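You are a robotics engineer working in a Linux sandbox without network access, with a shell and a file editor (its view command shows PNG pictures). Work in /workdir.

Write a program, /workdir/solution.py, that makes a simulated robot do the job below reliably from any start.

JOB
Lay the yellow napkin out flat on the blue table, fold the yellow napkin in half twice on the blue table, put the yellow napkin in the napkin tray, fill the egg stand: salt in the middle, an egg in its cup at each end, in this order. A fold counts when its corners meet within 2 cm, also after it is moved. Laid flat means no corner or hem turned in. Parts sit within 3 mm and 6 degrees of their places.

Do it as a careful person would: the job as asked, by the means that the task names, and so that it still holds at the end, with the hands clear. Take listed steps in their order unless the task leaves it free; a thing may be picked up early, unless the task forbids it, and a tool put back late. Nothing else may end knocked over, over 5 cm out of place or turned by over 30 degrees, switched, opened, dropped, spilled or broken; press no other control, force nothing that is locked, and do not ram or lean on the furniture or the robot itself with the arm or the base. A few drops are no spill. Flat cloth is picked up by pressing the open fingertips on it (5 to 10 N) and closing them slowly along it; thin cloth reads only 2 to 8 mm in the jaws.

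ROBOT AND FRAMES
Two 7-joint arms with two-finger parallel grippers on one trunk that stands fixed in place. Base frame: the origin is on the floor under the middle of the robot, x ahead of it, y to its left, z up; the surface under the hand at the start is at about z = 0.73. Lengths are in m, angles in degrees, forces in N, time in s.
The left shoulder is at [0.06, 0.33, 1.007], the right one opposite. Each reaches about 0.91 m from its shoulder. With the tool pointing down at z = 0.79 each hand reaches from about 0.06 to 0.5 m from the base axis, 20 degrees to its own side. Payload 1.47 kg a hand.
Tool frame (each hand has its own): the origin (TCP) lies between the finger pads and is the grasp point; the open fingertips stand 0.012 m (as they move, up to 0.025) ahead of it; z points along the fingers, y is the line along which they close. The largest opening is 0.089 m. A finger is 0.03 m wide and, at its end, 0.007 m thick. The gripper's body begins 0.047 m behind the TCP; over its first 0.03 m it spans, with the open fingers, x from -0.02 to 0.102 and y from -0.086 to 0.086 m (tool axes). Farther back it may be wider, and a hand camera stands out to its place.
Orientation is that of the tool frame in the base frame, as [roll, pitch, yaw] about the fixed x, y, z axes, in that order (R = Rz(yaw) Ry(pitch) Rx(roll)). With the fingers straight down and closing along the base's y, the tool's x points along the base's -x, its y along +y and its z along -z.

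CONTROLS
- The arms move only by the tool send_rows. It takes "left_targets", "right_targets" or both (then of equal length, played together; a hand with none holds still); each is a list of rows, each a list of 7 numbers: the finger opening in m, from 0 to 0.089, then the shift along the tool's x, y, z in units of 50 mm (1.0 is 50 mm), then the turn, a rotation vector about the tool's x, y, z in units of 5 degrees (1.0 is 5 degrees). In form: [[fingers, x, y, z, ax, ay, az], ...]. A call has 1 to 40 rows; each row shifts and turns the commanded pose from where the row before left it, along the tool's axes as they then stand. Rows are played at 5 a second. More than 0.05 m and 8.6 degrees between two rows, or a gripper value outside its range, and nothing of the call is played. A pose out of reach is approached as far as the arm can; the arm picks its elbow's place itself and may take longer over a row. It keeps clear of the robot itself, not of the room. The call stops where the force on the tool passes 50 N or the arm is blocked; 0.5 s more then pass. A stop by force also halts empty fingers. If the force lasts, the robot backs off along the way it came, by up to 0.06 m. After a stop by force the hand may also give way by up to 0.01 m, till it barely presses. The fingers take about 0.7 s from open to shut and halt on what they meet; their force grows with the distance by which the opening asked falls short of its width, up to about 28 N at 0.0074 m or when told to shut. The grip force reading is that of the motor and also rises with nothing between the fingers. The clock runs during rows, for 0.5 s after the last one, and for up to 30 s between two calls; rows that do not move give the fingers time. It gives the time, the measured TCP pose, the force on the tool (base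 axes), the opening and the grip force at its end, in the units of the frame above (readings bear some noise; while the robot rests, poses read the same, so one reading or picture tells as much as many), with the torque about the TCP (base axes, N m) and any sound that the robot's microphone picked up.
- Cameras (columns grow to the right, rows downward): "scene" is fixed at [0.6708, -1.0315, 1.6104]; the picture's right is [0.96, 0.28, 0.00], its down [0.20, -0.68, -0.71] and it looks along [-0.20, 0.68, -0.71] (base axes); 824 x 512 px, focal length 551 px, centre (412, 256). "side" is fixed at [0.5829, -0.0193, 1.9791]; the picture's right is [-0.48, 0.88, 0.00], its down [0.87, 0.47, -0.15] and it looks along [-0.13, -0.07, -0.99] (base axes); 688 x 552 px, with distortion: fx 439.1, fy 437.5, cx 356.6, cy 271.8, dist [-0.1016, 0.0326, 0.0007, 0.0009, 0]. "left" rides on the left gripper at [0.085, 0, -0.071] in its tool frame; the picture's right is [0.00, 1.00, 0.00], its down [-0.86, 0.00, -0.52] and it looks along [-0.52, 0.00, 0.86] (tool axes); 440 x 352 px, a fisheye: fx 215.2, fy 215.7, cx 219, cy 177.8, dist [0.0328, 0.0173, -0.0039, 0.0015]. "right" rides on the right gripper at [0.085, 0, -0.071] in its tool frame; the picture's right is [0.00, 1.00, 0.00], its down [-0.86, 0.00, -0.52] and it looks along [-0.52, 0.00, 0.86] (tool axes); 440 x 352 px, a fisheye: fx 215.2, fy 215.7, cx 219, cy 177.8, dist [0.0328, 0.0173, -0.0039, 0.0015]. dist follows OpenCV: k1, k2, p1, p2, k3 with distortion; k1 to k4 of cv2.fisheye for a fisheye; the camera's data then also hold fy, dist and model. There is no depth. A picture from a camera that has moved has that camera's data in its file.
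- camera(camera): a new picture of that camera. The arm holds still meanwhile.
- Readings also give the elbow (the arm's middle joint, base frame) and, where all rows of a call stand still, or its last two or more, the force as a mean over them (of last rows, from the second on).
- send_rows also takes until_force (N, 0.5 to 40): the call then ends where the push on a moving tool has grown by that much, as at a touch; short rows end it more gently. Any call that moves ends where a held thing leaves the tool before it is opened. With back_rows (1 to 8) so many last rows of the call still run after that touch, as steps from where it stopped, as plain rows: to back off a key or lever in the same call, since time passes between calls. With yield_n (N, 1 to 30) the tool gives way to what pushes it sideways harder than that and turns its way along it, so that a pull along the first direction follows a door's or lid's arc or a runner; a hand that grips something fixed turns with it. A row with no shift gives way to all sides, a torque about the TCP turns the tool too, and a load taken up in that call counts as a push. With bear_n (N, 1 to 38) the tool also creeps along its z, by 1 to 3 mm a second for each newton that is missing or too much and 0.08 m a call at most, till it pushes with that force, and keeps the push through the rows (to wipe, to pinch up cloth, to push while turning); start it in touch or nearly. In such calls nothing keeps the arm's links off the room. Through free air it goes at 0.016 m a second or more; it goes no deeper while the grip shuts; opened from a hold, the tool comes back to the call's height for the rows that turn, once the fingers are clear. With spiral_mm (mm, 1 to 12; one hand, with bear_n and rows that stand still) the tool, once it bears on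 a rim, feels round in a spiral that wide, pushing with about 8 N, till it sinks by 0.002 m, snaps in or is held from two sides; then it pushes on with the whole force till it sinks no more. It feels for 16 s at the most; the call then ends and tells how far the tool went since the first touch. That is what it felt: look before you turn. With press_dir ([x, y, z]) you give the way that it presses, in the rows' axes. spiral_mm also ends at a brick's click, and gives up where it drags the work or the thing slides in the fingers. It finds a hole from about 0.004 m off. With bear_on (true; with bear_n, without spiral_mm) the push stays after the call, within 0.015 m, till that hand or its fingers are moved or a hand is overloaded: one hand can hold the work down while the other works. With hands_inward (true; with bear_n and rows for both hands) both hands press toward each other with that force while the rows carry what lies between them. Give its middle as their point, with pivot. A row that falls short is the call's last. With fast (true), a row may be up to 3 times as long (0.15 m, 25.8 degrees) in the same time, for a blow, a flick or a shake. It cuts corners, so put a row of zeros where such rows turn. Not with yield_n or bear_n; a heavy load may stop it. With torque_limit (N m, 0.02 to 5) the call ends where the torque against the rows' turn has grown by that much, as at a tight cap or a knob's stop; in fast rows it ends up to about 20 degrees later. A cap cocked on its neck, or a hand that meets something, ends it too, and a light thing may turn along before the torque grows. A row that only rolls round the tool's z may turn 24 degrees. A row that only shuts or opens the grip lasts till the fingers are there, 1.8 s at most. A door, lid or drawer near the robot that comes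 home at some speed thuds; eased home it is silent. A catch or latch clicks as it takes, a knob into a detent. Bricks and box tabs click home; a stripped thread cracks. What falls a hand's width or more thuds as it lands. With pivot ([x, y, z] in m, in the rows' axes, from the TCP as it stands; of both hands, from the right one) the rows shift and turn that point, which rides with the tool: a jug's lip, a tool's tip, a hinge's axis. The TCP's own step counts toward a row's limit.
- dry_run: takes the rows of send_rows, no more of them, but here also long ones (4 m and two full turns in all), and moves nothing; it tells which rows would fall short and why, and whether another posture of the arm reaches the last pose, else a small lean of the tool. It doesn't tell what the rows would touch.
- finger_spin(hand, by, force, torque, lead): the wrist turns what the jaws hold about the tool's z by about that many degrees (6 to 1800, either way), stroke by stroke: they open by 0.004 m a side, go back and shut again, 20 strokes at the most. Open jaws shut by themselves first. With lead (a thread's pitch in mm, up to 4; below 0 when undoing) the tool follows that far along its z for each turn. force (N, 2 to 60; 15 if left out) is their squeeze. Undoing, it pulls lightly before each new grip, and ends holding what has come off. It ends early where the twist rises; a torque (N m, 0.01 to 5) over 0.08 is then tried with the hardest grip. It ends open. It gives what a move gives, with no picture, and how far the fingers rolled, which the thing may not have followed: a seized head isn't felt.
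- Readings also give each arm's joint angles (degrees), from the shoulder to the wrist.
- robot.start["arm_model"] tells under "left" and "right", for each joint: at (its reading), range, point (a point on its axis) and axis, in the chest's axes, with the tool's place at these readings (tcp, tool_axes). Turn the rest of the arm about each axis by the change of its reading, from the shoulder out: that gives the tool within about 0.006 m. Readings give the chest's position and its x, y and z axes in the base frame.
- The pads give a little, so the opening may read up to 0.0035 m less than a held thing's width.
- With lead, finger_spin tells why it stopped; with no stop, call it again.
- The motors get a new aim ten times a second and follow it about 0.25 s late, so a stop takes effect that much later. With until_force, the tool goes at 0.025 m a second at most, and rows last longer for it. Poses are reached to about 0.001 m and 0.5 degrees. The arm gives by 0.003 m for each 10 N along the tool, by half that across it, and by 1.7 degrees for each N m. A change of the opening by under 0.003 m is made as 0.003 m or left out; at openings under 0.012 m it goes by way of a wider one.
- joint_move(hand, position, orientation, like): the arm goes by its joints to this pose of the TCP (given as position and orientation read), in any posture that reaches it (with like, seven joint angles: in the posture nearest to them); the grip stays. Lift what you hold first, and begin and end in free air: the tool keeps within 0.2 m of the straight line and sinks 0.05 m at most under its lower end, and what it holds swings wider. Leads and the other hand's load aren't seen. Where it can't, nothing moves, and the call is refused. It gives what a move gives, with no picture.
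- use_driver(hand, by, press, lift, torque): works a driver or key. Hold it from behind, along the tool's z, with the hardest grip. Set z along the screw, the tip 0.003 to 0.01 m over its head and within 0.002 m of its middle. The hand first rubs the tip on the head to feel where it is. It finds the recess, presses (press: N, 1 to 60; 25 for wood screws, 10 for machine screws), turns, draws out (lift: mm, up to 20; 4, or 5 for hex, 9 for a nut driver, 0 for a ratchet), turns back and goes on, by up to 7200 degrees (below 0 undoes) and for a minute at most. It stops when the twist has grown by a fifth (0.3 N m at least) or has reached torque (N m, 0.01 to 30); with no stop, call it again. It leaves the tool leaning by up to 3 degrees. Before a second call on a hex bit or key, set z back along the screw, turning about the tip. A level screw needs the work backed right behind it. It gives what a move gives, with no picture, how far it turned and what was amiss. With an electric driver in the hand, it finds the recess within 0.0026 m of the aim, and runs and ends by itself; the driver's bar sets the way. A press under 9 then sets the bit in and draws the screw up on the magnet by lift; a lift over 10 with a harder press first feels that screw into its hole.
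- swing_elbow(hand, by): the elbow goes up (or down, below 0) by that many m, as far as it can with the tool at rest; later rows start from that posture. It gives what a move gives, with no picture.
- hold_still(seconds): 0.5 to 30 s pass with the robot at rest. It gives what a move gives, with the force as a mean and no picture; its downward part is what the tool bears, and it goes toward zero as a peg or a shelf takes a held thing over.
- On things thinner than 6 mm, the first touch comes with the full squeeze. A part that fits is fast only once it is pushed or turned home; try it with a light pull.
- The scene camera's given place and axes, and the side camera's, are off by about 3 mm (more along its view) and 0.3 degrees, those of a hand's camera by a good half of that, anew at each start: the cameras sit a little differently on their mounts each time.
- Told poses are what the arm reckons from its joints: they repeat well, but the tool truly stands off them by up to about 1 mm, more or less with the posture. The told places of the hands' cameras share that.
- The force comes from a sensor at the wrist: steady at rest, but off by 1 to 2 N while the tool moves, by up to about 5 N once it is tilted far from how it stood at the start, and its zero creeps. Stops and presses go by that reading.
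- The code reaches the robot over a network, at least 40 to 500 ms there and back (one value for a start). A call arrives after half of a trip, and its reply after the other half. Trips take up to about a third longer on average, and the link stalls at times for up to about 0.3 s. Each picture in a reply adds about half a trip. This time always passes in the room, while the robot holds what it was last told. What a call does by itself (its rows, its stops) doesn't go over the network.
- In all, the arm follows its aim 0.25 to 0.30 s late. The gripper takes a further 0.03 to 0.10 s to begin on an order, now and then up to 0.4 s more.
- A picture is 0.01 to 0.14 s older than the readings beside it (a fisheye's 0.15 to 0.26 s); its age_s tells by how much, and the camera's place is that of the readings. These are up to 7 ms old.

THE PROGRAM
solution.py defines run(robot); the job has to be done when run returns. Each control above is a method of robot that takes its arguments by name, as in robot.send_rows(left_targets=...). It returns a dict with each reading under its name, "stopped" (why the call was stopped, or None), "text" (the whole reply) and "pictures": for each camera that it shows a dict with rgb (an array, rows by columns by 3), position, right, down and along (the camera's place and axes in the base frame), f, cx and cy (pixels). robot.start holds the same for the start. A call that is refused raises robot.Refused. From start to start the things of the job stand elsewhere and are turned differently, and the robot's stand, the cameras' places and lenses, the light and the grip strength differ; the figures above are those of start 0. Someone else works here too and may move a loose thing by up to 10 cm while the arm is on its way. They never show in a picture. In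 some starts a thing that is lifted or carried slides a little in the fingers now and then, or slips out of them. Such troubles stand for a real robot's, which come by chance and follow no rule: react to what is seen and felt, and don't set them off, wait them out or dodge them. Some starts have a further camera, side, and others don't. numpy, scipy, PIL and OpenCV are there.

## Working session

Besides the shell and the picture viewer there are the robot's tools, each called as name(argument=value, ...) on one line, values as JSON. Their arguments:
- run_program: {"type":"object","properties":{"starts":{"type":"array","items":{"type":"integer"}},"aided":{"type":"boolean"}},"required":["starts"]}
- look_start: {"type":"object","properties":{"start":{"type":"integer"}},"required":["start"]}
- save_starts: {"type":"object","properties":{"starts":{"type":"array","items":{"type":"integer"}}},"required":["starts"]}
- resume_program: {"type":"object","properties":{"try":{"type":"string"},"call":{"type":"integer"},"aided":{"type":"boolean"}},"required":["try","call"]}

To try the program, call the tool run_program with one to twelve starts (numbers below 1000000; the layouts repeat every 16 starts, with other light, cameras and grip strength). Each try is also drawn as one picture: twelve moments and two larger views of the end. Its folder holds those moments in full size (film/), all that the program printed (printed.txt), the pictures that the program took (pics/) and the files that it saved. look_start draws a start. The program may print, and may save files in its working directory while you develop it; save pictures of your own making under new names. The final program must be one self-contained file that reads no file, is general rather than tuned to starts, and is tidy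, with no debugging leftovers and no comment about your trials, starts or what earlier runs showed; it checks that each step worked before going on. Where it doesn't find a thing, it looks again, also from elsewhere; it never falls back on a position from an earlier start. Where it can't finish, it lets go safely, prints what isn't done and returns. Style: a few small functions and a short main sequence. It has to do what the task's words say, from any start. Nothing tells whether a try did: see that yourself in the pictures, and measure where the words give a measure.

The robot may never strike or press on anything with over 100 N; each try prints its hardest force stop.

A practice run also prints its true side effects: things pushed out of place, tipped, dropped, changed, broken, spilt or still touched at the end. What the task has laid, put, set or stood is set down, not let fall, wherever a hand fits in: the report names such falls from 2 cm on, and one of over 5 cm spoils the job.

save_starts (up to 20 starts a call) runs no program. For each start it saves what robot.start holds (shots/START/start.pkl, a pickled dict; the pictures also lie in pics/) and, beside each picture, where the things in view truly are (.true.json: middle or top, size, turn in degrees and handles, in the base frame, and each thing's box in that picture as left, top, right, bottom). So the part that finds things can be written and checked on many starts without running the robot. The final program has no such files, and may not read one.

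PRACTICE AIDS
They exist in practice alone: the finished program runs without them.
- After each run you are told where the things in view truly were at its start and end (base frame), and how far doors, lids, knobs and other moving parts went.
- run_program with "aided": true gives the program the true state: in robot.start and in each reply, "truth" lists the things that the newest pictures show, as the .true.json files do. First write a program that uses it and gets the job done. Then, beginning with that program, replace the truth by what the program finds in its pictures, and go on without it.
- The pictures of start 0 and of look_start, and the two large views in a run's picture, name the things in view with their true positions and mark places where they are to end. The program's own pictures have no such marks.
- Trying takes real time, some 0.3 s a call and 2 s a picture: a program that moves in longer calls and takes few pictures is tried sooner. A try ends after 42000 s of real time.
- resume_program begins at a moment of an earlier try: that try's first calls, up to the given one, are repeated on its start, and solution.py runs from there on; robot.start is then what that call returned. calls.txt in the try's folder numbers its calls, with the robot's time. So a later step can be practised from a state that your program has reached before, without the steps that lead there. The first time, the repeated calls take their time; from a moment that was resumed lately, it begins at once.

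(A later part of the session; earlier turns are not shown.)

```bash
cd /workdir; for s in 0 1 2; do echo "== $s"; cut -c1-260 runs/014_start$s/log.txt | grep -v -E "seen|rim|lens|still|picked|lower"; done
```

```text
== 0
  38.3 STOP stopped in row 5 (left hand): the force on the tool changed by as much as was asked
  71.3 STOP stopped in row 5 (left hand): the force on the tool changed by as much as was asked
  84.3 view 3 0.191 [0.132, 0.132, 0.23, 0.126] [17.0, 1.0, 39.0, 6.0] own=[[0.557, -0.243, 0.731], [0.499, -0.328, 0.733], [0.45, -0.306, 0.731], [0.51, -0.154, 0.731]] top=0.807 open=0.19
  84.3 BAR 1.162  15 0.157 [0.0, 0.0] flip [-0.9, 1.0]
  95.6 pinch {'bite': 0.032, 'sweep': 0.05, 'skim': 0.012} [('l', [0.48, -0.15], 310, [0.0, 0.0]), ('r', [0.52, -0.302], -240, [0.0, 0.0])] [0.008, 0.0076] [0.002, 0.0036]
 104.8 STOP stopped in row 12 (left hand): the force on the tool changed by as much as was asked
 104.8 stretched 0.242 [0.2, -1.5, -0.3] [0.1, 1.0, -0.1] [0.002, 0.0036] own=[[0.244, -0.279, 0.852], [0.242, -0.328, 1.062], [0.188, -0.228, 0.983], [0.266, -0.046, 1.022]] top=1.095 open=0.19
 119.3 view 7 0.421 [0.282, 0.267, 0.147, 0.198] [42.0, 9.0, 22.0, 2.0] own=[[0.386, -0.279, 0.732], [0.629, -0.327, 0.745], [0.481, -0.247, 0.733], [0.562, -0.04, 0.734]] top=0.776 open=0.4
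 119.3 BAR 2.433  -30 0.107 [0.0, 1.0] flip [1.0, 1.0]
 130.2 pinch {'bite': 0.024, 'sweep': 0, 'skim': 0.004} [('l', [0.468, -0.186], 234, [0.0, 0.0]), ('r', [0.415, -0.279], -296, [0.0, 0.0])] [0.0024, 0.0069] [0.0024, 0.0015]
 137.0 STOP stopped in row 3 (right hand): the force on the tool changed by as much as was asked (hand on the other arm)
 137.0 stretched 0.096 [-0.2, 1.3, -0.2] [-0.1, -1.5, -0.5] [0.0024, 0.0015] own=[[0.242, -0.316, 1.114], [0.241, -0.285, 0.8], [0.236, -0.163, 0.739], [0.266, -0.191, 0.929]] top=1.114 open=0.1
 152.4 view 11 0.489 [0.332, 0.188, 0.327, 0.197] [7.0, 47.0, 6.0, 59.0] own=[[0.677, -0.325, 0.731], [0.387, -0.28, 0.73], [0.325, -0.176, 0.731], [0.492, -0.227, 0.732]] top=0.765 open=0.47
 152.4 CANNOT left hand would fall short: row 5 (row 5: the arm would meet the other arm; short by 0.05 m and 12.0 degrees; another posture of the arm reaches the last pose)
 152.4 CANNOT left hand would fall short: row 9 (row 9: the arm would meet the other arm; short by 0.009 m and 4.0 degrees; another posture of the arm reaches the last pose)
 152.4 CANNOT left hand would fall short: row 23 (row 23: joint 1 at its end (1 is at the shoulder); short by 0.072 m and 0.0 degrees; another posture of the arm reaches the last pose)
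 152.4 BAR 2.755  83 0.256 [0.02, 1.0] flip [1.0, 0.5]
 159.1 SHORT {'left': [-0.003, 0.049, 0.023], 'right': [-0.001, -0.001, -0.0]} ['left hand out of reach, approached as far as the arm can: row 7 (row 7: the arm would meet the other arm; short by 0.054 m and 13.0 degrees)']
 160.7 SHORT {'left': [0.0, 0.0, -0.036], 'right': [0.0, -0.0, -0.028]} ['left hand out of reach, approached as far as the arm can: row 3 (row 3: the arm would meet the other arm; short by 0.009 m and 0.0 degrees)']
 163.4 view 12 0.489 [0.328, 0.187, 0.33, 0.197] [8.0, 45.0, 6.0, 59.0] own=[[0.677, -0.325, 0.731], [0.387, -0.28, 0.73], [0.325, -0.176, 0.731], [0.492, -0.227, 0.732]] top=0.765 open=0.47
 163.4 BAR 1.796  56 0.188 [1.0, 0.0] flip [0.3, 0.9]
 168.8 SHORT {'left': [0.008, 0.054, 0.034], 'right': [-0.006, 0.009, 0.021]} ['left hand out of reach, approached as far as the arm can: row 9 (row 9: joint 1 at its end (1 is at the shoulder); short by 0.029 m and 16.0 degrees)']
 174.3 view 13 0.488 [0.331, 0.187, 0.329, 0.197] [7.0, 47.0, 6.0, 59.0] own=[[0.677, -0.325, 0.731], [0.387, -0.28, 0.73], [0.325, -0.176, 0.731], [0.492, -0.227, 0.732]] top=0.765 open=0.47
 174.3 CANNOT left hand would fall short: row 4, 5, 6, 7, 8, 9, 10, 11, 12, 13, 14, 21 (row 4: joint 1 at its end (1 is at the shoulder); short by 0.044 m and 9.0 degrees; another posture of the arm reaches the las
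 174.3 CANNOT left hand would fall short: row 4, 5, 6, 7, 8, 9, 10, 11, 12, 13, 14, 22 (row 4: joint 1 at its end (1 is at the shoulder); short by 0.044 m and 9.0 degrees; another posture of the arm reaches the las
 174.3 CANNOT left hand would fall short: row 4, 5, 6, 7, 8, 9, 10, 11, 12, 13, 14, 20, 21 (row 4: joint 1 at its end (1 is at the shoulder); short by 0.041 m and 9.0 degrees; another posture of the arm reaches the
 174.3 CANNOT left hand would fall short: row 6, 7, 8, 9, 10, 11, 12, 13, 14, 15, 16, 17, 25 (row 6: joint 1 at its end (1 is at the shoulder); short by 0.033 m and 14.0 degrees; another posture of the arm reaches 
 174.3 CANNOT left hand would fall short: row 5, 6, 7, 8, 9, 10, 11, 12, 13, 14, 15, 23 (row 5: joint 1, 7 at its end (1 is at the shoulder); short by 0.055 m and 0.0 degrees; another posture of the arm reaches the
 174.3 CANNOT left hand would fall short: row 4, 5, 6, 7, 8, 9, 10, 11, 12, 13, 14, 20, 21 (row 4: joint 1 at its end (1 is at the shoulder); short by 0.044 m and 9.0 degrees; another posture of the arm reaches the
 174.3 CANNOT left hand would fall short: row 8, 9, 10, 11, 12, 13, 14, 15, 16, 17, 18, 19, 20, 21, 28 (row 8: joint 1 at its end (1 is at the shoulder); short by 0.011 m and 5.0 degrees; another posture of the arm
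 174.3 CANNOT left hand would fall short: row 6, 7, 8, 9, 10, 11, 12, 13, 14, 15, 16, 17, 24 (row 6: joint 1 at its end (1 is at the shoulder); short by 0.033 m and 14.0 degrees; another posture of the arm reaches 
 174.3 CANNOT left hand would fall short: row 8, 9, 10, 11, 12, 13, 14, 15, 16, 17, 18, 19, 20, 21, 28 (row 8: joint 1, 7 at its end (1 is at the shoulder); short by 0.012 m and 0.0 degrees; another posture of the 
 174.3 BAR 1.179  84 0.230 [0.0, 0.0] flip [0.1, 1.0]
 183.7 SHORT {'left': [-0.003, 0.162, 0.076], 'right': [-0.07, 0.041, 0.081]} ['left hand out of reach, approached as far as the arm can: row 3 (row 3: joint 1, 7 at its end (1 is at the shoulder); short by 0.005 m and 0.0 degrees)']
 187.9 view 14 0.488 [0.332, 0.189, 0.326, 0.193] [7.0, 48.0, 7.0, 55.0] own=[[0.677, -0.325, 0.731], [0.387, -0.28, 0.73], [0.325, -0.176, 0.731], [0.492, -0.227, 0.732]] top=0.765 open=0.47
 187.9 CANNOT left hand would fall short: row 3, 4, 5, 6, 7, 8, 9, 10, 11, 12, 13, 20 (row 3: joint 1 at its end (1 is at the shoulder); short by 0.009 m and 2.0 degrees; another posture of the arm reaches the last
 187.9 CANNOT left hand would fall short: row 3, 4, 5, 6, 7, 8, 9, 10, 11, 12, 13, 21 (row 3: joint 1 at its end (1 is at the shoulder); short by 0.009 m and 2.0 degrees; another posture of the arm reaches the last
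 187.9 CANNOT left hand would fall short: row 3, 4, 5, 6, 7, 8, 9, 10, 11, 12, 13, 19, 20 (row 3: joint 1 at its end (1 is at the shoulder); short by 0.01 m and 2.0 degrees; another posture of the arm reaches the l
 187.9 CANNOT left hand would fall short: row 3, 4, 5, 6, 7, 8, 9, 10, 11, 12, 13, 21 (row 3: joint 1 at its end (1 is at the shoulder); short by 0.01 m and 2.0 degrees; another posture of the arm reaches the last 
 187.9 CANNOT left hand would fall short: row 3, 4, 5, 6, 7, 8, 9, 10, 11, 12, 13, 19, 20 (row 3: joint 1 at its end (1 is at the shoulder); short by 0.009 m and 2.0 degrees; another posture of the arm reaches the 
 187.9 CANNOT left hand would fall short: row 4, 5, 6, 7, 8, 9, 10, 11, 12, 13, 14, 15, 22 (row 4: joint 1 at its end (1 is at the shoulder); short by 0.039 m and 8.0 degrees; another posture of the arm reaches the
 187.9 CANNOT left hand would fall short: row 5, 6, 7, 8, 9, 10, 11, 12, 13, 14, 15, 23 (row 5: joint 1 at its end (1 is at the shoulder); short by 0.06 m and 13.0 degrees; another posture of the arm reaches the la
 187.9 CANNOT left hand would fall short: row 5, 6, 7, 8, 9, 10, 11, 12, 13, 14, 15, 16, 23 (row 5: joint 1 at its end (1 is at the shoulder); short by 0.062 m and 13.0 degrees; another posture of the arm reaches t
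 187.9 CANNOT left hand would fall short: row 4, 5, 6, 7, 8, 9, 10, 18, 19 (row 4: joint 1 at its end (1 is at the shoulder); short by 0.034 m and 6.0 degrees; another posture of the arm reaches the last pose)
 187.9 CANNOT left hand would fall short: row 11, 12, 13, 14, 15, 16, 17, 18, 19, 27, 28 (row 11: joint 1 at its end (1 is at the shoulder); short by 0.01 m and 7.0 degrees; another posture of the arm reaches the l
 187.9 CANNOT left hand would fall short: row 4, 5, 6, 7, 8, 9, 10, 11, 19, 20 (row 4: joint 1 at its end (1 is at the shoulder); short by 0.037 m and 7.0 degrees; another posture of the arm reaches the last pose)
 187.9 CANNOT left hand would fall short: row 4, 5, 6, 7, 8, 9, 10, 11, 12, 13, 14, 15, 21, 22 (row 4: joint 1 at its end (1 is at the shoulder); short by 0.043 m and 9.0 degrees; another posture of the arm reaches
 187.9 CANNOT left hand would fall short: row 4, 5, 6, 7, 8, 9, 10, 18, 19 (row 4: joint 1 at its end (1 is at the shoulder); short by 0.045 m and 8.0 degrees; another posture of the arm reaches the last pose)
 187.9 CANNOT left hand would fall short: row 4, 5, 6, 7, 8, 9, 10, 19 (row 4: joint 1 at its end (1 is at the shoulder); short by 0.054 m and 10.0 degrees; another posture of the arm reaches the last pose)
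 187.9 CANNOT left hand would fall short: row 12, 13, 14, 15, 16, 17, 18, 19, 28 (row 12: joint 1 at its end (1 is at the shoulder); short by 0.009 m and 2.0 degrees; another posture of the arm reaches the last pos
 187.9 CANNOT left hand would fall short: row 4, 5, 6, 7, 8, 9, 10, 19 (row 4: joint 1 at its end (1 is at the shoulder); short by 0.034 m and 6.0 degrees; another posture of the arm reaches the last pose)
 187.9 CANNOT left hand would fall short: row 6, 7, 8, 9, 10, 11, 12, 13, 14, 15, 16, 17, 25 (row 6: joint 1 at its end (1 is at the shoulder); short by 0.039 m and 8.0 degrees; another posture of the arm reaches t
 187.9 CANNOT left hand would fall short: row 9, 10, 11, 12, 13, 14, 25 (row 9: joint 1 at its end (1 is at the shoulder); short by 0.034 m and 6.0 degrees; another posture of the arm reaches the last pose)
 187.9 CANNOT left hand would fall short: row 4, 5, 6, 7, 8, 9, 10, 11, 18, 19 (row 4: joint 1 at its end (1 is at the shoulder); short by 0.054 m and 10.0 degrees; another posture of the arm reaches the last pose)
 187.9 CANNOT left hand would fall short: row 5, 6, 7, 8, 9, 10, 11, 12, 13, 14, 15, 16, 22, 23 (row 5: joint 1 at its end (1 is at the shoulder); short by 0.062 m and 13.0 degrees; another posture of the arm reach
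 187.9 CANNOT left hand would fall short: row 8, 9, 10, 11, 12, 13, 14, 15, 25 (row 8: joint 1 at its end (1 is at the shoulder); short by 0.008 m and 1.0 degrees; another posture of the arm reaches the last pose)
 187.9 CANNOT left hand would fall short: row 8, 9, 10, 11, 12, 13, 24 (row 8: joint 1 at its end (1 is at the shoulder); short by 0.034 m and 6.0 degrees; another posture of the arm reaches the last pose)
 187.9 CANNOT left hand would fall short: row 7, 8, 9, 10, 11, 12, 13, 14, 15, 16, 25 (row 7: joint 1 at its end (1 is at the shoulder); short by 0.01 m and 3.0 degrees; another posture of the arm reaches the last 
 187.9 CANNOT left hand would fall short: row 4, 5, 6, 7, 8, 9, 10, 18, 19 (row 4: joint 1 at its end (1 is at the shoulder); short by 0.037 m and 7.0 degrees; another posture of the arm reaches the last pose)
 187.9 CANNOT left hand would fall short: row 8, 9, 10, 11, 12, 13, 14, 24 (row 8: joint 1 at its end (1 is at the shoulder); short by 0.043 m and 8.0 degrees; another posture of the arm reaches the last pose)
 187.9 CANNOT left hand would fall short: row 12, 13, 14, 15, 16, 17, 18, 19, 27, 28 (row 12: joint 1 at its end (1 is at the shoulder); short by 0.019 m and 4.0 degrees; another posture of the arm reaches the last
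 187.9 CANNOT left hand would fall short: row 4, 5, 6, 7, 8, 9, 10, 18, 19 (row 4: joint 1 at its end (1 is at the shoulder); short by 0.045 m and 8.0 degrees; another posture of the arm reaches the last pose)
 187.9 CANNOT left hand would fall short: row 6, 7, 8, 9, 10, 11, 12, 13, 14, 15, 16, 17, 18, 24, 25 (row 6: joint 1 at its end (1 is at the shoulder); short by 0.04 m and 8.0 degrees; another posture of the arm re
 187.9 CANNOT left hand would fall short: row 4, 5, 6, 7, 8, 9, 10, 11, 12, 19, 20 (row 4: joint 1 at its end (1 is at the shoulder); short by 0.019 m and 5.0 degrees; another posture of the arm reaches the last po
 187.9 CANNOT left hand would fall short: row 5, 6, 7, 8, 9, 10, 11, 19, 20 (row 5: joint 1 at its end (1 is at the shoulder); short by 0.041 m and 11.0 degrees; another posture of the arm reaches the last pose)
 187.9 CANNOT left hand would fall short: row 7, 8, 9, 10, 11, 12, 13, 14, 15, 24 (row 7: joint 1 at its end (1 is at the shoulder); short by 0.046 m and 12.0 degrees; another posture of the arm reaches the last po
 187.9 CANNOT left hand would fall short: row 8, 9, 10, 11, 12, 13, 14, 15, 25 (row 8: joint 1 at its end (1 is at the shoulder); short by 0.016 m and 3.0 degrees; another posture of the arm reaches the last pose)
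 187.9 CANNOT left hand would fall short: row 9, 10, 11, 12, 13, 14, 15, 16, 26 (row 9: joint 1 at its end (1 is at the shoulder); short by 0.011 m and 2.0 degrees; another posture of the arm reaches the last pose)
 187.9 CANNOT left hand would fall short: row 12, 13, 14, 15, 16, 17, 18, 19, 28 (row 12: joint 1 at its end (1 is at the shoulder); short by 0.028 m and 5.0 degrees; another posture of the arm reaches the last pos
 187.9 CANNOT left hand would fall short: row 4, 5, 6, 7, 8, 9, 10, 19 (row 4: joint 1 at its end (1 is at the shoulder); short by 0.054 m and 10.0 degrees; another posture of the arm reaches the last pose)
 187.9 CANNOT left hand would fall short: row 10, 11, 12, 13, 14, 15, 26 (row 10: joint 1 at its end (1 is at the shoulder); short by 0.034 m and 6.0 degrees; another posture of the arm reaches the last pose)
 187.9 CANNOT left hand would fall short: row 12, 13, 14, 15, 16, 17, 18, 28 (row 12: joint 1 at its end (1 is at the shoulder); short by 0.009 m and 2.0 degrees; another posture of the arm reaches the last pose)
 187.9 CANNOT left hand would fall short: row 5, 6, 7, 8, 9, 10, 20 (row 5: joint 1 at its end (1 is at the shoulder); short by 0.034 m and 6.0 degrees; another posture of the arm reaches the last pose)
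 187.9 CANNOT left hand would fall short: row 8, 9, 10, 11, 12, 13, 14, 15, 16, 17, 26 (row 8: joint 1 at its end (1 is at the shoulder); short by 0.018 m and 5.0 degrees; another posture of the arm reaches the las
 187.9 CANNOT left hand would fall short: row 7, 8, 9, 10, 11, 12, 13, 14, 24 (row 7: joint 1 at its end (1 is at the shoulder); short by 0.011 m and 2.0 degrees; another posture of the arm reaches the last pose)
 187.9 CANNOT left hand would fall short: row 7, 8, 9, 10, 11, 12, 13, 14, 15, 22, 23 (row 7: joint 1 at its end (1 is at the shoulder); short by 0.036 m and 15.0 degrees; another posture of the arm reaches the las
 187.9 BAR 0.637  60 0.201 [0.0, 0.0] flip [0.9, 1.0]
 212.8 SHORT {'left': [0.01, 0.115, 0.068], 'right': [-0.025, 0.028, 0.062]} ['left hand out of reach, approached as far as the arm can: row 9 (row 9: joint 1, 7 at its end (1 is at the shoulder); short by 0.023 m and 2.0 degrees)']
 218.6 view 15 0.488 [0.33, 0.188, 0.329, 0.198] [8.0, 47.0, 6.0, 59.0] own=[[0.677, -0.325, 0.731], [0.387, -0.28, 0.73], [0.325, -0.176, 0.731], [0.492, -0.227, 0.732]] top=0.765 open=0.47
 218.6 BAR 1.198  85 0.243 [0.0, 1.0] flip [1.0, 1.0]
 229.7 pinch {'bite': 0.032, 'sweep': 0.05, 'skim': 0.003} [('l', [0.417, -0.275], 178, [0.17, 0.0]), ('r', [0.659, -0.297], -174, [0.0, 0.0])] [0.002, 0.0024] [0.002, 0.0024]
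 239.2 STOP stopped in row 5 (left hand): the force on the tool changed by as much as was asked
 239.2 stretched 0.256 [0.1, -0.7, -0.5] [0.3, 0.2, -0.1] [0.002, 0.0024] own=[[0.241, -0.332, 1.047], [0.226, -0.022, 1.045], [0.239, -0.001, 0.735], [0.253, -0.327, 0.738]] top=1.058 open=0.06
 254.7 view 19 1.015 [0.336, 0.331, 0.33, 0.334] [2.0, 5.0, 2.0, 8.0] own=[[0.618, -0.328, 0.74], [0.606, -0.018, 0.746], [0.288, 0.002, 0.731], [0.288, -0.332, 0.733]] top=0.746 open=0.96
 254.7 FOLD
 264.6 pinch {'bite': 0.032, 'sweep': 0.05, 'skim': 0.003} [('l', [0.318, -0.015], 270, [0.0, 0.0]), ('r', [0.318, -0.321], -270, [0.0, 0.0])] [0.002, 0.0024] [0.002, 0.0024]
 278.6 view 23 0.518 [0.342, 0.166, 0.338, 0.165] [3.0, 7.0, 2.0, 4.0] own=[[0.644, -0.324, 0.739], [0.618, -0.006, 0.742], [0.608, 0.002, 0.745], [0.613, -0.311, 0.745]] top=0.745 open=0.49
 278.6 TURN_ROUND
 289.8 pinch {'bite': 0.024, 'sweep': 0, 'skim': 0.004} [('l', [0.479, -0.019], 94, [0.0, 0.0]), ('r', [0.5, -0.331], -266, [0.0, 0.0])] [0.0024, 0.0024] [0.0024, 0.002]
 307.3 view 27 0.544 [0.176, 0.336, 0.172, 0.343] [11.0, 1.0, 1.0, 0.0] own=[[0.617, -0.085, 0.739], [0.294, -0.09, 0.745], [0.284, -0.109, 0.745], [0.6, -0.133, 0.745]] top=0.745 open=0.51
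 307.3 FOLD
 317.1 pinch {'bite': 0.032, 'sweep': 0.05, 'skim': 0.012} [('l', [0.31, -0.097], 273, [0.0, 0.0]), ('r', [0.319, -0.243], -267, [0.0, 0.0])] [0.002, 0.0028] [0.002, 0.0028]
 331.5 view 31 0.265 [0.163, 0.181, 0.163, 0.176] [3.0, 3.0, 6.0, 5.0] own=[[0.615, -0.084, 0.736], [0.602, -0.089, 0.738], [0.609, -0.112, 0.749], [0.614, -0.11, 0.742]] top=0.75 open=0.27
 331.5 STOW
 344.3 pinch {'bite': 0.032, 'sweep': 0, 'skim': 0.004} [('r', [0.491, -0.173], -90, [0.0, 0.0])] [0.0032] [0.0028]
 361.4 view 35 0.264 [0.169, 0.162, 0.188, 0.168] [0.0, 8.0, 4.0, 18.0] own=[[0.503, -0.446, 0.737], [0.498, -0.448, 0.74], [0.504, -0.471, 0.753], [0.517, -0.476, 0.75]] top=0.766 open=0.25
== 1
  35.3 STOP stopped in row 6 (left hand): the force on the tool changed by as much as was asked
  47.5 view 2 0.224 [0.213, 0.154, 0.199, 0.165] [16.0, 33.0, 2.0, 52.0] own=[[0.703, -0.204, 0.731], [0.646, -0.265, 0.731], [0.611, -0.209, 0.768], [0.715, -0.07, 0.731]] top=0.789 open=0.21
  47.5 BAR 0.717  2 0.123 [0.0, 0.0] flip [1.0, 1.0]
  57.0 pinch {'bite': 0.032, 'sweep': 0.05, 'skim': 0.003} [('l', [0.652, -0.149], 267, [-0.34, 0.0]), ('r', [0.656, -0.272], -278, [0.0, 0.0])] [0.004, 0.004] [0.0036, 0.004]
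  63.4 STOP stopped in row 3 (right hand): the force on the tool changed by as much as was asked
  63.4 stretched 0.122 [0.2, -0.7, -0.1] [-0.2, 0.6, -0.4] [0.0036, 0.004] own=[[0.333, -0.061, 0.924], [0.318, -0.195, 1.065], [0.341, -0.145, 1.095], [0.291, -0.04, 1.001]] top=1.107 open=0.12
  76.7 view 6 0.291 [0.191, 0.135, 0.216, 0.191] [24.0, 6.0, 29.0, 26.0] own=[[0.629, -0.011, 0.731], [0.711, -0.192, 0.731], [0.822, -0.134, 0.736], [0.682, 0.009, 0.734]] top=0.783 open=0.27
  76.7 BAR 1.187  19 0.133 [0.0, 0.0] flip [1.0, 0.9]
  86.4 pinch {'bite': 0.032, 'sweep': 0.05, 'skim': 0.003} [('l', [0.67, -0.023], 274, [0.0, 0.0]), ('r', [0.714, -0.149], -229, [0.0, 0.0])] [0.0108, 0.0029] [0.0108, 0.0029]
  93.3 STOP stopped in row 5 (left hand): the force on the tool changed by as much as was asked
  93.3 stretched 0.152 [0.0, -0.4, 0.0] [0.0, 0.4, -0.2] [0.0108, 0.0029] own=[[0.334, -0.04, 1.073], [0.285, -0.25, 1.03], [0.338, -0.308, 0.794], [0.334, -0.072, 0.78]] top=1.093 open=0.12
 106.4 view 10 0.687 [0.246, 0.291, 0.238, 0.341] [11.0, 1.0, 29.0, 7.0] own=[[0.764, -0.046, 0.743], [0.739, -0.259, 0.742], [0.449, -0.296, 0.731], [0.442, -0.062, 0.731]] top=0.761 open=0.65
 106.4 BAR 4.263 whole -87 0.297 [0.0, 0.98] flip [0.8, 0.7]
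 117.5 pinch {'bite': 0.024, 'sweep': 0, 'skim': 0.004} [('l', [0.76, -0.061], 146, [0.5, 0.0]), ('r', [0.464, -0.078], -129, [0.0, 0.0])] [0.0016, 0.002] [0.0016, 0.002]
 124.3 stretched 0.312 [-0.3, -0.4, 0.0] [-0.2, 0.5, -0.3] [0.0016, 0.002] own=[[0.328, 0.015, 1.054], [0.333, -0.006, 0.731], [0.37, -0.324, 0.747], [0.337, -0.296, 1.047]] top=1.059 open=0.12
 137.6 view 14 0.989 [0.333, 0.328, 0.328, 0.33] [2.0, 0.0, 42.0, 1.0] own=[[0.696, 0.016, 0.734], [0.37, -0.028, 0.731], [0.418, -0.354, 0.731], [0.68, -0.271, 0.732]] top=0.748 open=0.95
 137.6 BAR 4.087 whole -81 0.313 [0.86, 0.0] flip [0.6, 1.0]
 147.8 pinch {'bite': 0.024, 'sweep': 0.05, 'skim': 0.003} [('l', [0.684, 0.001], 136, [0.09, 0.0]), ('r', [0.375, -0.049], -184, [0.0, 0.0])] [0.0016, 0.0] [0.0016, 0.0]
 154.8 view 16 0.986 [0.328, 0.326, 0.332, 0.335] [2.0, 0.0, 41.0, 13.0] own=[[0.696, 0.009, 0.731], [0.37, -0.027, 0.731], [0.419, -0.351, 0.731], [0.679, -0.271, 0.733]] top=0.748 open=0.94
 154.8 BAR 3.452  8 0.235 [0.0, 1.0] flip [1.0, 0.7]
 165.9 pinch {'bite': 0.024, 'sweep': 0.05, 'skim': 0.003} [('l', [0.406, -0.096], 96, [0.0, 0.0]), ('r', [0.437, -0.329], -36, [0.0, 0.0])] [0.002, 0.0016] [0.002, 0.0016]
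 171.6 STOP stopped in row 4 (right hand): the force on the tool changed by as much as was asked
 171.6 stretched 0.239 [0.2, -1.1, -0.1] [0.0, 1.3, -0.4] [0.002, 0.0016] own=[[0.331, 0.033, 0.749], [0.3, 0.039, 1.047], [0.332, -0.258, 1.053], [0.356, -0.267, 0.757]] top=1.064 open=0.1
 185.8 view 20 1.016 [0.334, 0.33, 0.331, 0.339] [3.0, 8.0, 7.0, 6.0] own=[[0.399, 0.044, 0.738], [0.726, 0.058, 0.733], [0.734, -0.263, 0.731], [0.408, -0.278, 0.731]] top=0.739 open=0.98
 185.8 FOLD
 194.5 pinch {'bite': 0.032, 'sweep': 0.05, 'skim': 0.012} [('l', [0.431, 0.037], 271, [0.0, 0.0]), ('r', [0.438, -0.267], -269, [0.0, 0.0])] [0.0029, 0.0023] [0.0023, 0.0023]
 206.7 view 24 0.494 [0.342, 0.142, 0.339, 0.176] [10.0, 1.0, 7.0, 6.0] own=[[0.724, 0.054, 0.744], [0.727, 0.056, 0.731], [0.731, -0.268, 0.731], [0.717, -0.261, 0.746]] top=0.754 open=0.47
 206.7 TURN_ROUND
 216.6 pinch {'bite': 0.032, 'sweep': 0.05, 'skim': 0.003} [('l', [0.593, 0.051], 95, [0.0, 0.0]), ('r', [0.62, -0.26], -265, [0.0, 0.0])] [0.0029, 0.0036] [0.0029, 0.0036]
 232.2 view 28 0.502 [0.336, 0.146, 0.345, 0.178] [0.0, 5.0, 7.0, 16.0] own=[[0.393, -0.082, 0.738], [0.401, -0.065, 0.735], [0.727, -0.084, 0.731], [0.713, -0.108, 0.746]] top=0.753 open=0.49
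 232.2 FOLD
 241.4 pinch {'bite': 0.032, 'sweep': 0.05, 'skim': 0.003} [('l', [0.422, -0.068], 270, [0.0, 0.0]), ('r', [0.422, -0.216], -270, [0.0, 0.0])] [0.0, 0.0036] [0.0, 0.002]
 248.7 view 30 0.495 [0.178, 0.327, 0.15, 0.345] [21.0, 7.0, 4.0, 8.0] own=[[0.394, -0.087, 0.737], [0.4, -0.073, 0.734], [0.725, -0.084, 0.731], [0.711, -0.108, 0.746]] top=0.753 open=0.49
 248.7 FOLD
 258.3 pinch {'bite': 0.024, 'sweep': 0.05, 'skim': 0.003} [('l', [0.412, -0.07], 273, [0.0, 0.0]), ('r', [0.421, -0.217], -267, [0.0, 0.0])] [0.0, 0.0036] [0.0, 0.0032]
 264.7 view 32 0.494 [0.18, 0.322, 0.149, 0.348] [24.0, 8.0, 5.0, 8.0] own=[[0.39, -0.097, 0.736], [0.399, -0.076, 0.734], [0.724, -0.083, 0.731], [0.71, -0.106, 0.746]] top=0.753 open=0.48
 264.7 STOW
 276.1 pinch {'bite': 0.032, 'sweep': 0.02, 'skim': 0.003} [('r', [0.425, -0.144], -84, [0.0, 0.0])] [0.0023] [0.0023]
 293.0 view 36 0.430 [0.272, 0.399, 0.222, 0.201] [16.0, 74.0, 7.0, 56.0] own=[[0.478, -0.482, 0.741], [0.541, -0.396, 0.737], [0.678, -0.217, 0.731], [0.63, -0.29, 0.744]] top=0.778 open=0.42
 295.4 view 37 0.434 [0.314, 0.413, 0.199, 0.173] [13.0, 88.0, 7.0, 35.0] own=[[0.478, -0.482, 0.741], [0.541, -0.396, 0.737], [0.678, -0.217, 0.731], [0.63, -0.29, 0.744]] top=0.778 open=0.42
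== 2
  34.2 STOP stopped in row 12 (left hand): the force on the tool changed by as much as was asked
  61.7 STOP stopped in row 5 (left hand): the force on the tool changed by as much as was asked
  73.5 view 3 0.195 [0.126, 0.124, 0.252, 0.132] [4.0, 7.0, 24.0, 21.0] own=[[0.618, -0.109, 0.731], [0.605, -0.201, 0.731], [0.535, -0.185, 0.731], [0.562, -0.022, 0.731]] top=0.802 open=0.18
  73.5 BAR 1.265  11 0.158 [0.0, 0.0] flip [0.6, 0.2]
  83.6 pinch {'bite': 0.024, 'sweep': 0, 'skim': 0.004} [('l', [0.549, -0.013], 49, [0.0, 0.0]), ('r', [0.58, -0.168], -2, [0.0, 0.0])] [0.0023, 0.0064] [0.0023, 0.0023]
  92.4 STOP stopped in row 17 (right hand): the force on the tool changed by as much as was asked
  92.4 stretched 0.289 [0.0, -2.0, -0.4] [-0.2, 1.4, 0.0] [0.0023, 0.0023] own=[[0.281, -0.072, 0.799], [0.219, -0.223, 0.986], [0.218, -0.109, 0.954], [0.289, 0.069, 1.028]] top=1.085 open=0.24
 105.3 view 7 0.529 [0.407, 0.305, 0.168, 0.309] [12.0, 105.0, 1.0, 29.0] own=[[0.387, -0.073, 0.732], [0.572, -0.271, 0.77], [0.475, -0.129, 0.731], [0.608, 0.043, 0.731]] top=0.77 open=0.5
 105.3 BAR 3.222  -49 0.193 [0.0, 1.0] flip [1.0, 1.0]
 118.1 pinch {'bite': 0.024, 'sweep': 0, 'skim': 0.004} [('l', [0.559, 0.048], 39, [0.0, 0.0]), ('r', [0.414, -0.08], -320, [0.0, 0.0])] [0.0021, 0.0016] [0.0016, 0.0016]
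 124.2 STOP stopped in row 6 (left hand): the force on the tool changed by as much as was asked
 124.2 stretched 0.222 [-0.7, -1.4, 0.0] [-0.3, 0.7, 0.5] [0.0021, 0.0016] own=[[0.285, -0.222, 1.041], [0.326, -0.206, 0.782], [0.271, 0.043, 0.74], [0.29, 0.037, 1.011]] top=1.077 open=0.1
 135.8 view 11 0.837 [0.299, 0.293, 0.278, 0.35] [19.0, 16.0, 0.0, 41.0] own=[[0.667, -0.213, 0.736], [0.427, -0.222, 0.731], [0.337, 0.086, 0.731], [0.604, 0.06, 0.734]] top=0.753 open=0.8
 135.8 BAR 5.398 whole 16 0.276 [0.9, 1.0] flip [0.5, 0.4]
 146.6 pinch {'bite': 0.024, 'sweep': 0.05, 'skim': 0.003} [('l', [0.354, 0.07], 46, [0.0, 0.0]), ('r', [0.43, -0.195], -10, [0.0, 0.0])] [0.0, 0.0021] [0.0, 0.0021]
 154.3 view 13 0.834 [0.292, 0.298, 0.279, 0.346] [20.0, 19.0, 1.0, 40.0] own=[[0.667, -0.212, 0.736], [0.434, -0.209, 0.731], [0.342, 0.082, 0.731], [0.604, 0.061, 0.734]] top=0.753 open=0.8
 154.3 BAR 2.467  11 0.205 [0.0, 0.0] flip [1.0, 1.0]
 164.3 pinch {'bite': 0.032, 'sweep': 0.05, 'skim': 0.003} [('l', [0.37, 0.055], 88, [0.0, 0.0]), ('r', [0.409, -0.147], -241, [0.0, 0.0])] [0.0023, 0.0023] [0.0023, 0.0021]
 170.4 STOP stopped in row 5 (right hand): the force on the tool changed by as much as was asked
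 170.4 stretched 0.220 [-0.3, -1.7, -0.2] [-0.3, 0.7, 0.1] [0.0023, 0.0021] own=[[0.343, -0.246, 0.761], [0.297, -0.229, 1.05], [0.279, 0.067, 1.054], [0.321, 0.044, 0.76]] top=1.071 open=0.09
 182.8 view 17 0.950 [0.327, 0.324, 0.311, 0.337] [9.0, 36.0, 6.0, 0.0] own=[[0.403, -0.241, 0.73], [0.653, -0.247, 0.743], [0.665, 0.066, 0.74], [0.334, 0.06, 0.731]] top=0.757 open=0.9
 182.8 BAR 4.918 whole -89 0.288 [1.0, 0.64] flip [0.7, 0.7]
 193.7 pinch {'bite': 0.032, 'sweep': 0.05, 'skim': 0.003} [('l', [0.647, 0.047], 139, [0.0, 0.0]), ('r', [0.359, 0.041], -131, [0.0, 0.0])] [0.0021, 0.0016] [0.0021, 0.0016]
 200.3 STOP stopped in row 4 (left hand): the force on the tool changed by as much as was asked
 200.3 stretched 0.302 [-0.1, -2.2, -0.3] [-0.1, 0.9, 0.5] [0.0021, 0.0016] own=[[0.292, -0.219, 0.735], [0.314, 0.084, 0.745], [0.282, 0.08, 1.047], [0.287, -0.228, 1.04]] top=1.047 open=0.12
 213.6 view 21 1.025 [0.339, 0.335, 0.331, 0.333] [8.0, 6.0, 5.0, 10.0] own=[[0.353, -0.244, 0.731], [0.339, 0.084, 0.731], [0.669, 0.088, 0.731], [0.678, -0.224, 0.741]] top=0.741 open=0.98
 213.6 FOLD
 221.9 pinch {'bite': 0.032, 'sweep': 0.05, 'skim': 0.003} [('l', [0.367, 0.078], 272, [0.0, 0.0]), ('r', [0.379, -0.23], -268, [0.0, 0.0])] [0.0016, 0.0021] [0.0016, 0.0021]
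 234.1 view 25 0.518 [0.338, 0.168, 0.335, 0.167] [5.0, 2.0, 4.0, 8.0] own=[[0.67, -0.229, 0.746], [0.644, 0.09, 0.743], [0.665, 0.093, 0.731], [0.687, -0.225, 0.739]] top=0.748 open=0.5
 234.1 TURN_ROUND
 243.5 pinch {'bite': 0.032, 'sweep': 0, 'skim': 0.004} [('l', [0.53, 0.082], 94, [0.0, 0.0]), ('r', [0.552, -0.225], -266, [0.0, 0.0])] [0.0023, 0.0092] [0.0023, 0.0092]
 256.8 view 29 0.548 [0.333, 0.169, 0.349, 0.187] [3.0, 6.0, 7.0, 19.0] own=[[0.669, -0.008, 0.744], [0.342, -0.003, 0.741], [0.362, 0.052, 0.731], [0.683, 0.01, 0.739]] top=0.747 open=0.53
 256.8 FOLD
 264.5 pinch {'bite': 0.024, 'sweep': 0.05, 'skim': 0.003} [('l', [0.365, 0.042], 265, [0.0, 0.0]), ('r', [0.353, -0.115], -275, [0.0, 0.0])] [0.0, 0.0069] [0.0, 0.0016]
 270.3 view 31 0.553 [0.334, 0.171, 0.342, 0.191] [12.0, 4.0, 8.0, 11.0] own=[[0.666, -0.007, 0.744], [0.339, -0.017, 0.741], [0.358, 0.045, 0.731], [0.681, 0.012, 0.739]] top=0.746 open=0.54
 270.3 FOLD
 278.1 pinch {'bite': 0.024, 'sweep': 0.05, 'skim': 0.012} [('l', [0.37, 0.034], 264, [0.0, 0.0]), ('r', [0.352, -0.126], -276, [0.0, 0.0])] [0.0, 0.0085] [0.0, 0.0016]
 283.6 view 33 0.555 [0.331, 0.172, 0.342, 0.19] [10.0, 3.0, 9.0, 9.0] own=[[0.665, -0.006, 0.744], [0.338, -0.025, 0.741], [0.353, 0.039, 0.731], [0.68, 0.012, 0.739]] top=0.746 open=0.54
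 283.6 STOW
 294.2 pinch {'bite': 0.024, 'sweep': 0.02, 'skim': 0.003} [('r', [0.363, -0.05], -95, [0.0, 0.0])] [0.0053] [0.0021]
 309.4 view 37 0.406 [0.312, 0.463, 0.183, 0.178] [4.0, 159.0, 9.0, 19.0] own=[[0.624, -0.208, 0.742], [0.535, -0.365, 0.745], [0.682, -0.329, 0.742], [0.619, -0.124, 0.739]] top=0.781 open=0.38
 312.3 view 38 0.409 [0.31, 0.457, 0.186, 0.177] [6.0, 153.0, 10.0, 20.0] own=[[0.624, -0.208, 0.742], [0.535, -0.365, 0.745], [0.682, -0.329, 0.742], [0.619, -0.124, 0.739]] top=0.781 open=0.38
```

```bash
cd /workdir; for s in 3 4 5 8 12; do echo "== $s"; cut -c1-230 runs/014_start$s/log.txt | grep -v -E "seen|rim|lens|still|picked|lower|STOP|stretched|BAR" | awk '/FOLD/{f=1} f{print} !f{last=$0} END{}' | grep -v CANNOT | tail -14; grep -c CANNOT runs/014_start$s/log.txt;  grep CANNOT runs/014_start$s/log.txt | tail -2 | cut -c1-220; done
```

```text
== 3
 234.2 FOLD
 243.3 pinch {'bite': 0.032, 'sweep': 0.05, 'skim': 0.003} [('l', [0.366, -0.042], 268, [0.0, 0.0]), ('r', [0.356, -0.327], -272, [0.0, 0.0])] [0.0015, 0.0025] [0.0015, 0.0025]
 254.8 view 30 0.497 [0.164, 0.324, 0.167, 0.325] [6.0, 1.0, 10.0, 1.0] own=[[0.663, -0.354, 0.74], [0.648, -0.345, 0.744], [0.641, -0.046, 0.748], [0.666, -0.044, 0.731]] top=0.748 open=0.49
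 254.8 TURN_ROUND
 263.6 pinch {'bite': 0.032, 'sweep': 0, 'skim': 0.004} [('l', [0.532, -0.049], 89, [0.0, 0.0]), ('r', [0.527, -0.343], -271, [0.0, 0.0])] [0.0108, 0.0025] [0.0108, 0.0025]
 278.4 view 34 0.456 [0.407, 0.952, 0.531, 0.064] [7.0, 232.0, 394.0, 2.0] own=[[0.666, -0.146, 0.731], [0.649, -0.099, 0.746], [0.34, -0.12, 0.749], [0.358, -0.078, 0.731]] top=0.749 open=0.45
 278.4 FOLD
 278.4   File "solution.py", line 1368, in run     done = step(arms, table, patch, outline)   File "solution.py", line 1205, in fold     raise Failed('there is no room to fold the napkin') <run_path>.Failed: there is no room to fo
0
== 4
 137.7 FOLD
 146.3 pinch {'bite': 0.024, 'sweep': 0.05, 'skim': 0.003} [('l', [0.458, 0.057], 267, [0.0, 0.0]), ('r', [0.441, -0.241], -273, [0.0, 0.0])] [0.0019, 0.0016] [0.0019, 0.0016]
 158.8 view 15 0.490 [0.164, 0.331, 0.153, 0.34] [6.0, 3.0, 2.0, 3.0] own=[[0.747, -0.272, 0.731], [0.721, -0.252, 0.745], [0.773, 0.048, 0.743], [0.781, 0.048, 0.731]] top=0.745 open=0.5
 158.8 TURN_ROUND
 168.8 pinch {'bite': 0.024, 'sweep': 0.05, 'skim': 0.003} [('l', [0.647, 0.056], 82, [0.0, 0.0]), ('r', [0.605, -0.251], -278, [0.0, 0.0])] [0.0029, 0.0019] [0.0029, 0.0019]
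 185.1 view 19 0.510 [0.154, 0.327, 0.177, 0.346] [2.0, 6.0, 2.0, 10.0] own=[[0.737, -0.001, 0.731], [0.728, -0.049, 0.746], [0.414, -0.065, 0.744], [0.41, -0.058, 0.733]] top=0.748 open=0.5
 185.1 FOLD
 185.1   File "solution.py", line 1368, in run     done = step(arms, table, patch, outline)   File "solution.py", line 1205, in fold     raise Failed('there is no room to fold the napkin') <run_path>.Failed: there is no room to fo
1
 107.7 CANNOT right hand would fall short: row 14 (row 14: joint 1, 7 at its end (1 is at the shoulder); short by 0.011 m and 1.0 degrees; another posture of the arm reaches the last pose)
== 5
 233.1 FOLD
 241.1 pinch {'bite': 0.024, 'sweep': 0.05, 'skim': 0.012} [('l', [0.4, 0.122], 252, [0.0, 0.0]), ('r', [0.312, -0.153], -288, [0.0, 0.0])] [0.0, 0.0] [0.0, 0.0]
 246.9 view 27 0.969 [0.34, 0.336, 0.311, 0.323] [11.0, 6.0, 1.0, 22.0] own=[[0.29, -0.163, 0.742], [0.422, 0.1, 0.732], [0.675, 0.08, 0.74], [0.606, -0.245, 0.731]] top=0.744 open=0.94
 246.9 FOLD
 254.9 pinch {'bite': 0.032, 'sweep': 0.05, 'skim': 0.012} [('l', [0.402, 0.119], 252, [0.0, 0.0]), ('r', [0.313, -0.16], -288, [0.0, 0.0])] [0.0029, 0.0016] [0.002, 0.0016]
 265.8 view 31 0.480 [0.16, 0.322, 0.157, 0.341] [15.0, 4.0, 1.0, 0.0] own=[[0.6, -0.236, 0.751], [0.615, 0.067, 0.732], [0.691, 0.071, 0.739], [0.599, -0.243, 0.732]] top=0.755 open=0.46
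 265.8 TURN_ROUND
 265.8   File "solution.py", line 1368, in run     done = step(arms, table, patch, outline)   File "solution.py", line 1223, in turn_round     raise Failed('there is no room to turn the napkin') <run_path>.Failed: there is no room
0
== 8
 153.4 FOLD
 153.4   File "solution.py", line 1368, in run     done = step(arms, table, patch, outline)   File "solution.py", line 1205, in fold     raise Failed('there is no room to fold the napkin') <run_path>.Failed: there is no room to fo
0
== 12
 100.8 FOLD
 108.7 pinch {'bite': 0.032, 'sweep': 0.05, 'skim': 0.003} [('l', [0.441, 0.123], 274, [0.0, 0.0]), ('r', [0.461, -0.18], -266, [0.0, 0.0])] [0.0021, 0.0017] [0.0021, 0.0017]
 120.8 view 14 0.512 [0.163, 0.334, 0.171, 0.334] [12.0, 2.0, 0.0, 3.0] own=[[0.764, 0.14, 0.742], [0.752, -0.188, 0.736], [0.743, -0.182, 0.734], [0.727, 0.127, 0.744]] top=0.767 open=0.5
 120.8 TURN_ROUND
 120.8   File "solution.py", line 1368, in run     done = step(arms, table, patch, outline)   File "solution.py", line 1223, in turn_round     raise Failed('there is no room to turn the napkin') <run_path>.Failed: there is no room
0
```

```bash
cd /workdir; cat dev/naps.py; cat mont.py; python3 dev/naps.py 200 runs/014_start7 runs/014_start8 runs/014_start9 runs/014_start10 runs/014_start12 runs/014_start14
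```

```text
"""one row of napkin views per run folder, labelled with the action that followed"""
import sys,glob,cv2,numpy as np,re
size=int(sys.argv[1]); rows=[]
for d in sys.argv[2:]:
    lines=open(d+'/log.txt').read().split('\n'); ims=[]
    for k,l in enumerate(lines):
        m=re.search(r' view (\d+)',l)
        if not m: continue
        nxt=[]
        for x in lines[k+1:]:
            if ' view ' in x: break
            w=x.split()
            if len(w)>1 and w[1].isupper(): nxt.append(w[1][:5]+(w[2] if w[1]=='HEM' else ''))
        im=cv2.resize(cv2.imread(f'{d}/nap_{int(m[1]):02d}.png'),(size,size),interpolation=cv2.INTER_AREA)
        cv2.putText(im,d.split('start')[1]+' '+' '.join(nxt[:3]),(2,14),0,.48,(0,0,160),1,cv2.LINE_AA); ims.append(im)
    rows.append(ims)
n=min(max(map(len,rows)),1980//size)
out=[]
for r in rows:
    for j in range(0,len(r),n):
        part=r[j:j+n]; out.append(np.hstack(part+[np.zeros((size,size,3),np.uint8)]*(n-len(part))))
cv2.imwrite('/workdir/v/m.jpg',np.vstack(out))
import sys,cv2,numpy as np,glob,os
# usage: mont.py out cols width files...
out,cols,w=sys.argv[1],int(sys.argv[2]),int(sys.argv[3])
ims=[]
for f in sys.argv[4:]:
    im=cv2.imread(f); s=w/im.shape[1]
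    im=cv2.resize(im,None,fx=s,fy=s,interpolation=cv2.INTER_CUBIC if s>1 else cv2.INTER_AREA)
    cv2.putText(im,os.path.basename(f)[:-4],(4,16),0,.55,(0,0,255),2); ims.append(im)
h=max(i.shape[0] for i in ims)
ims=[cv2.copyMakeBorder(i,0,h-i.shape[0],0,w-i.shape[1],0) for i in ims]
while len(ims)%cols: ims.append(np.zeros_like(ims[0]))
cv2.imwrite(out,np.vstack([np.hstack(ims[j:j+cols]) for j in range(0,len(ims),cols)]),[cv2.IMWRITE_JPEG_QUALITY,90] if out.endswith('jpg') else [])
```

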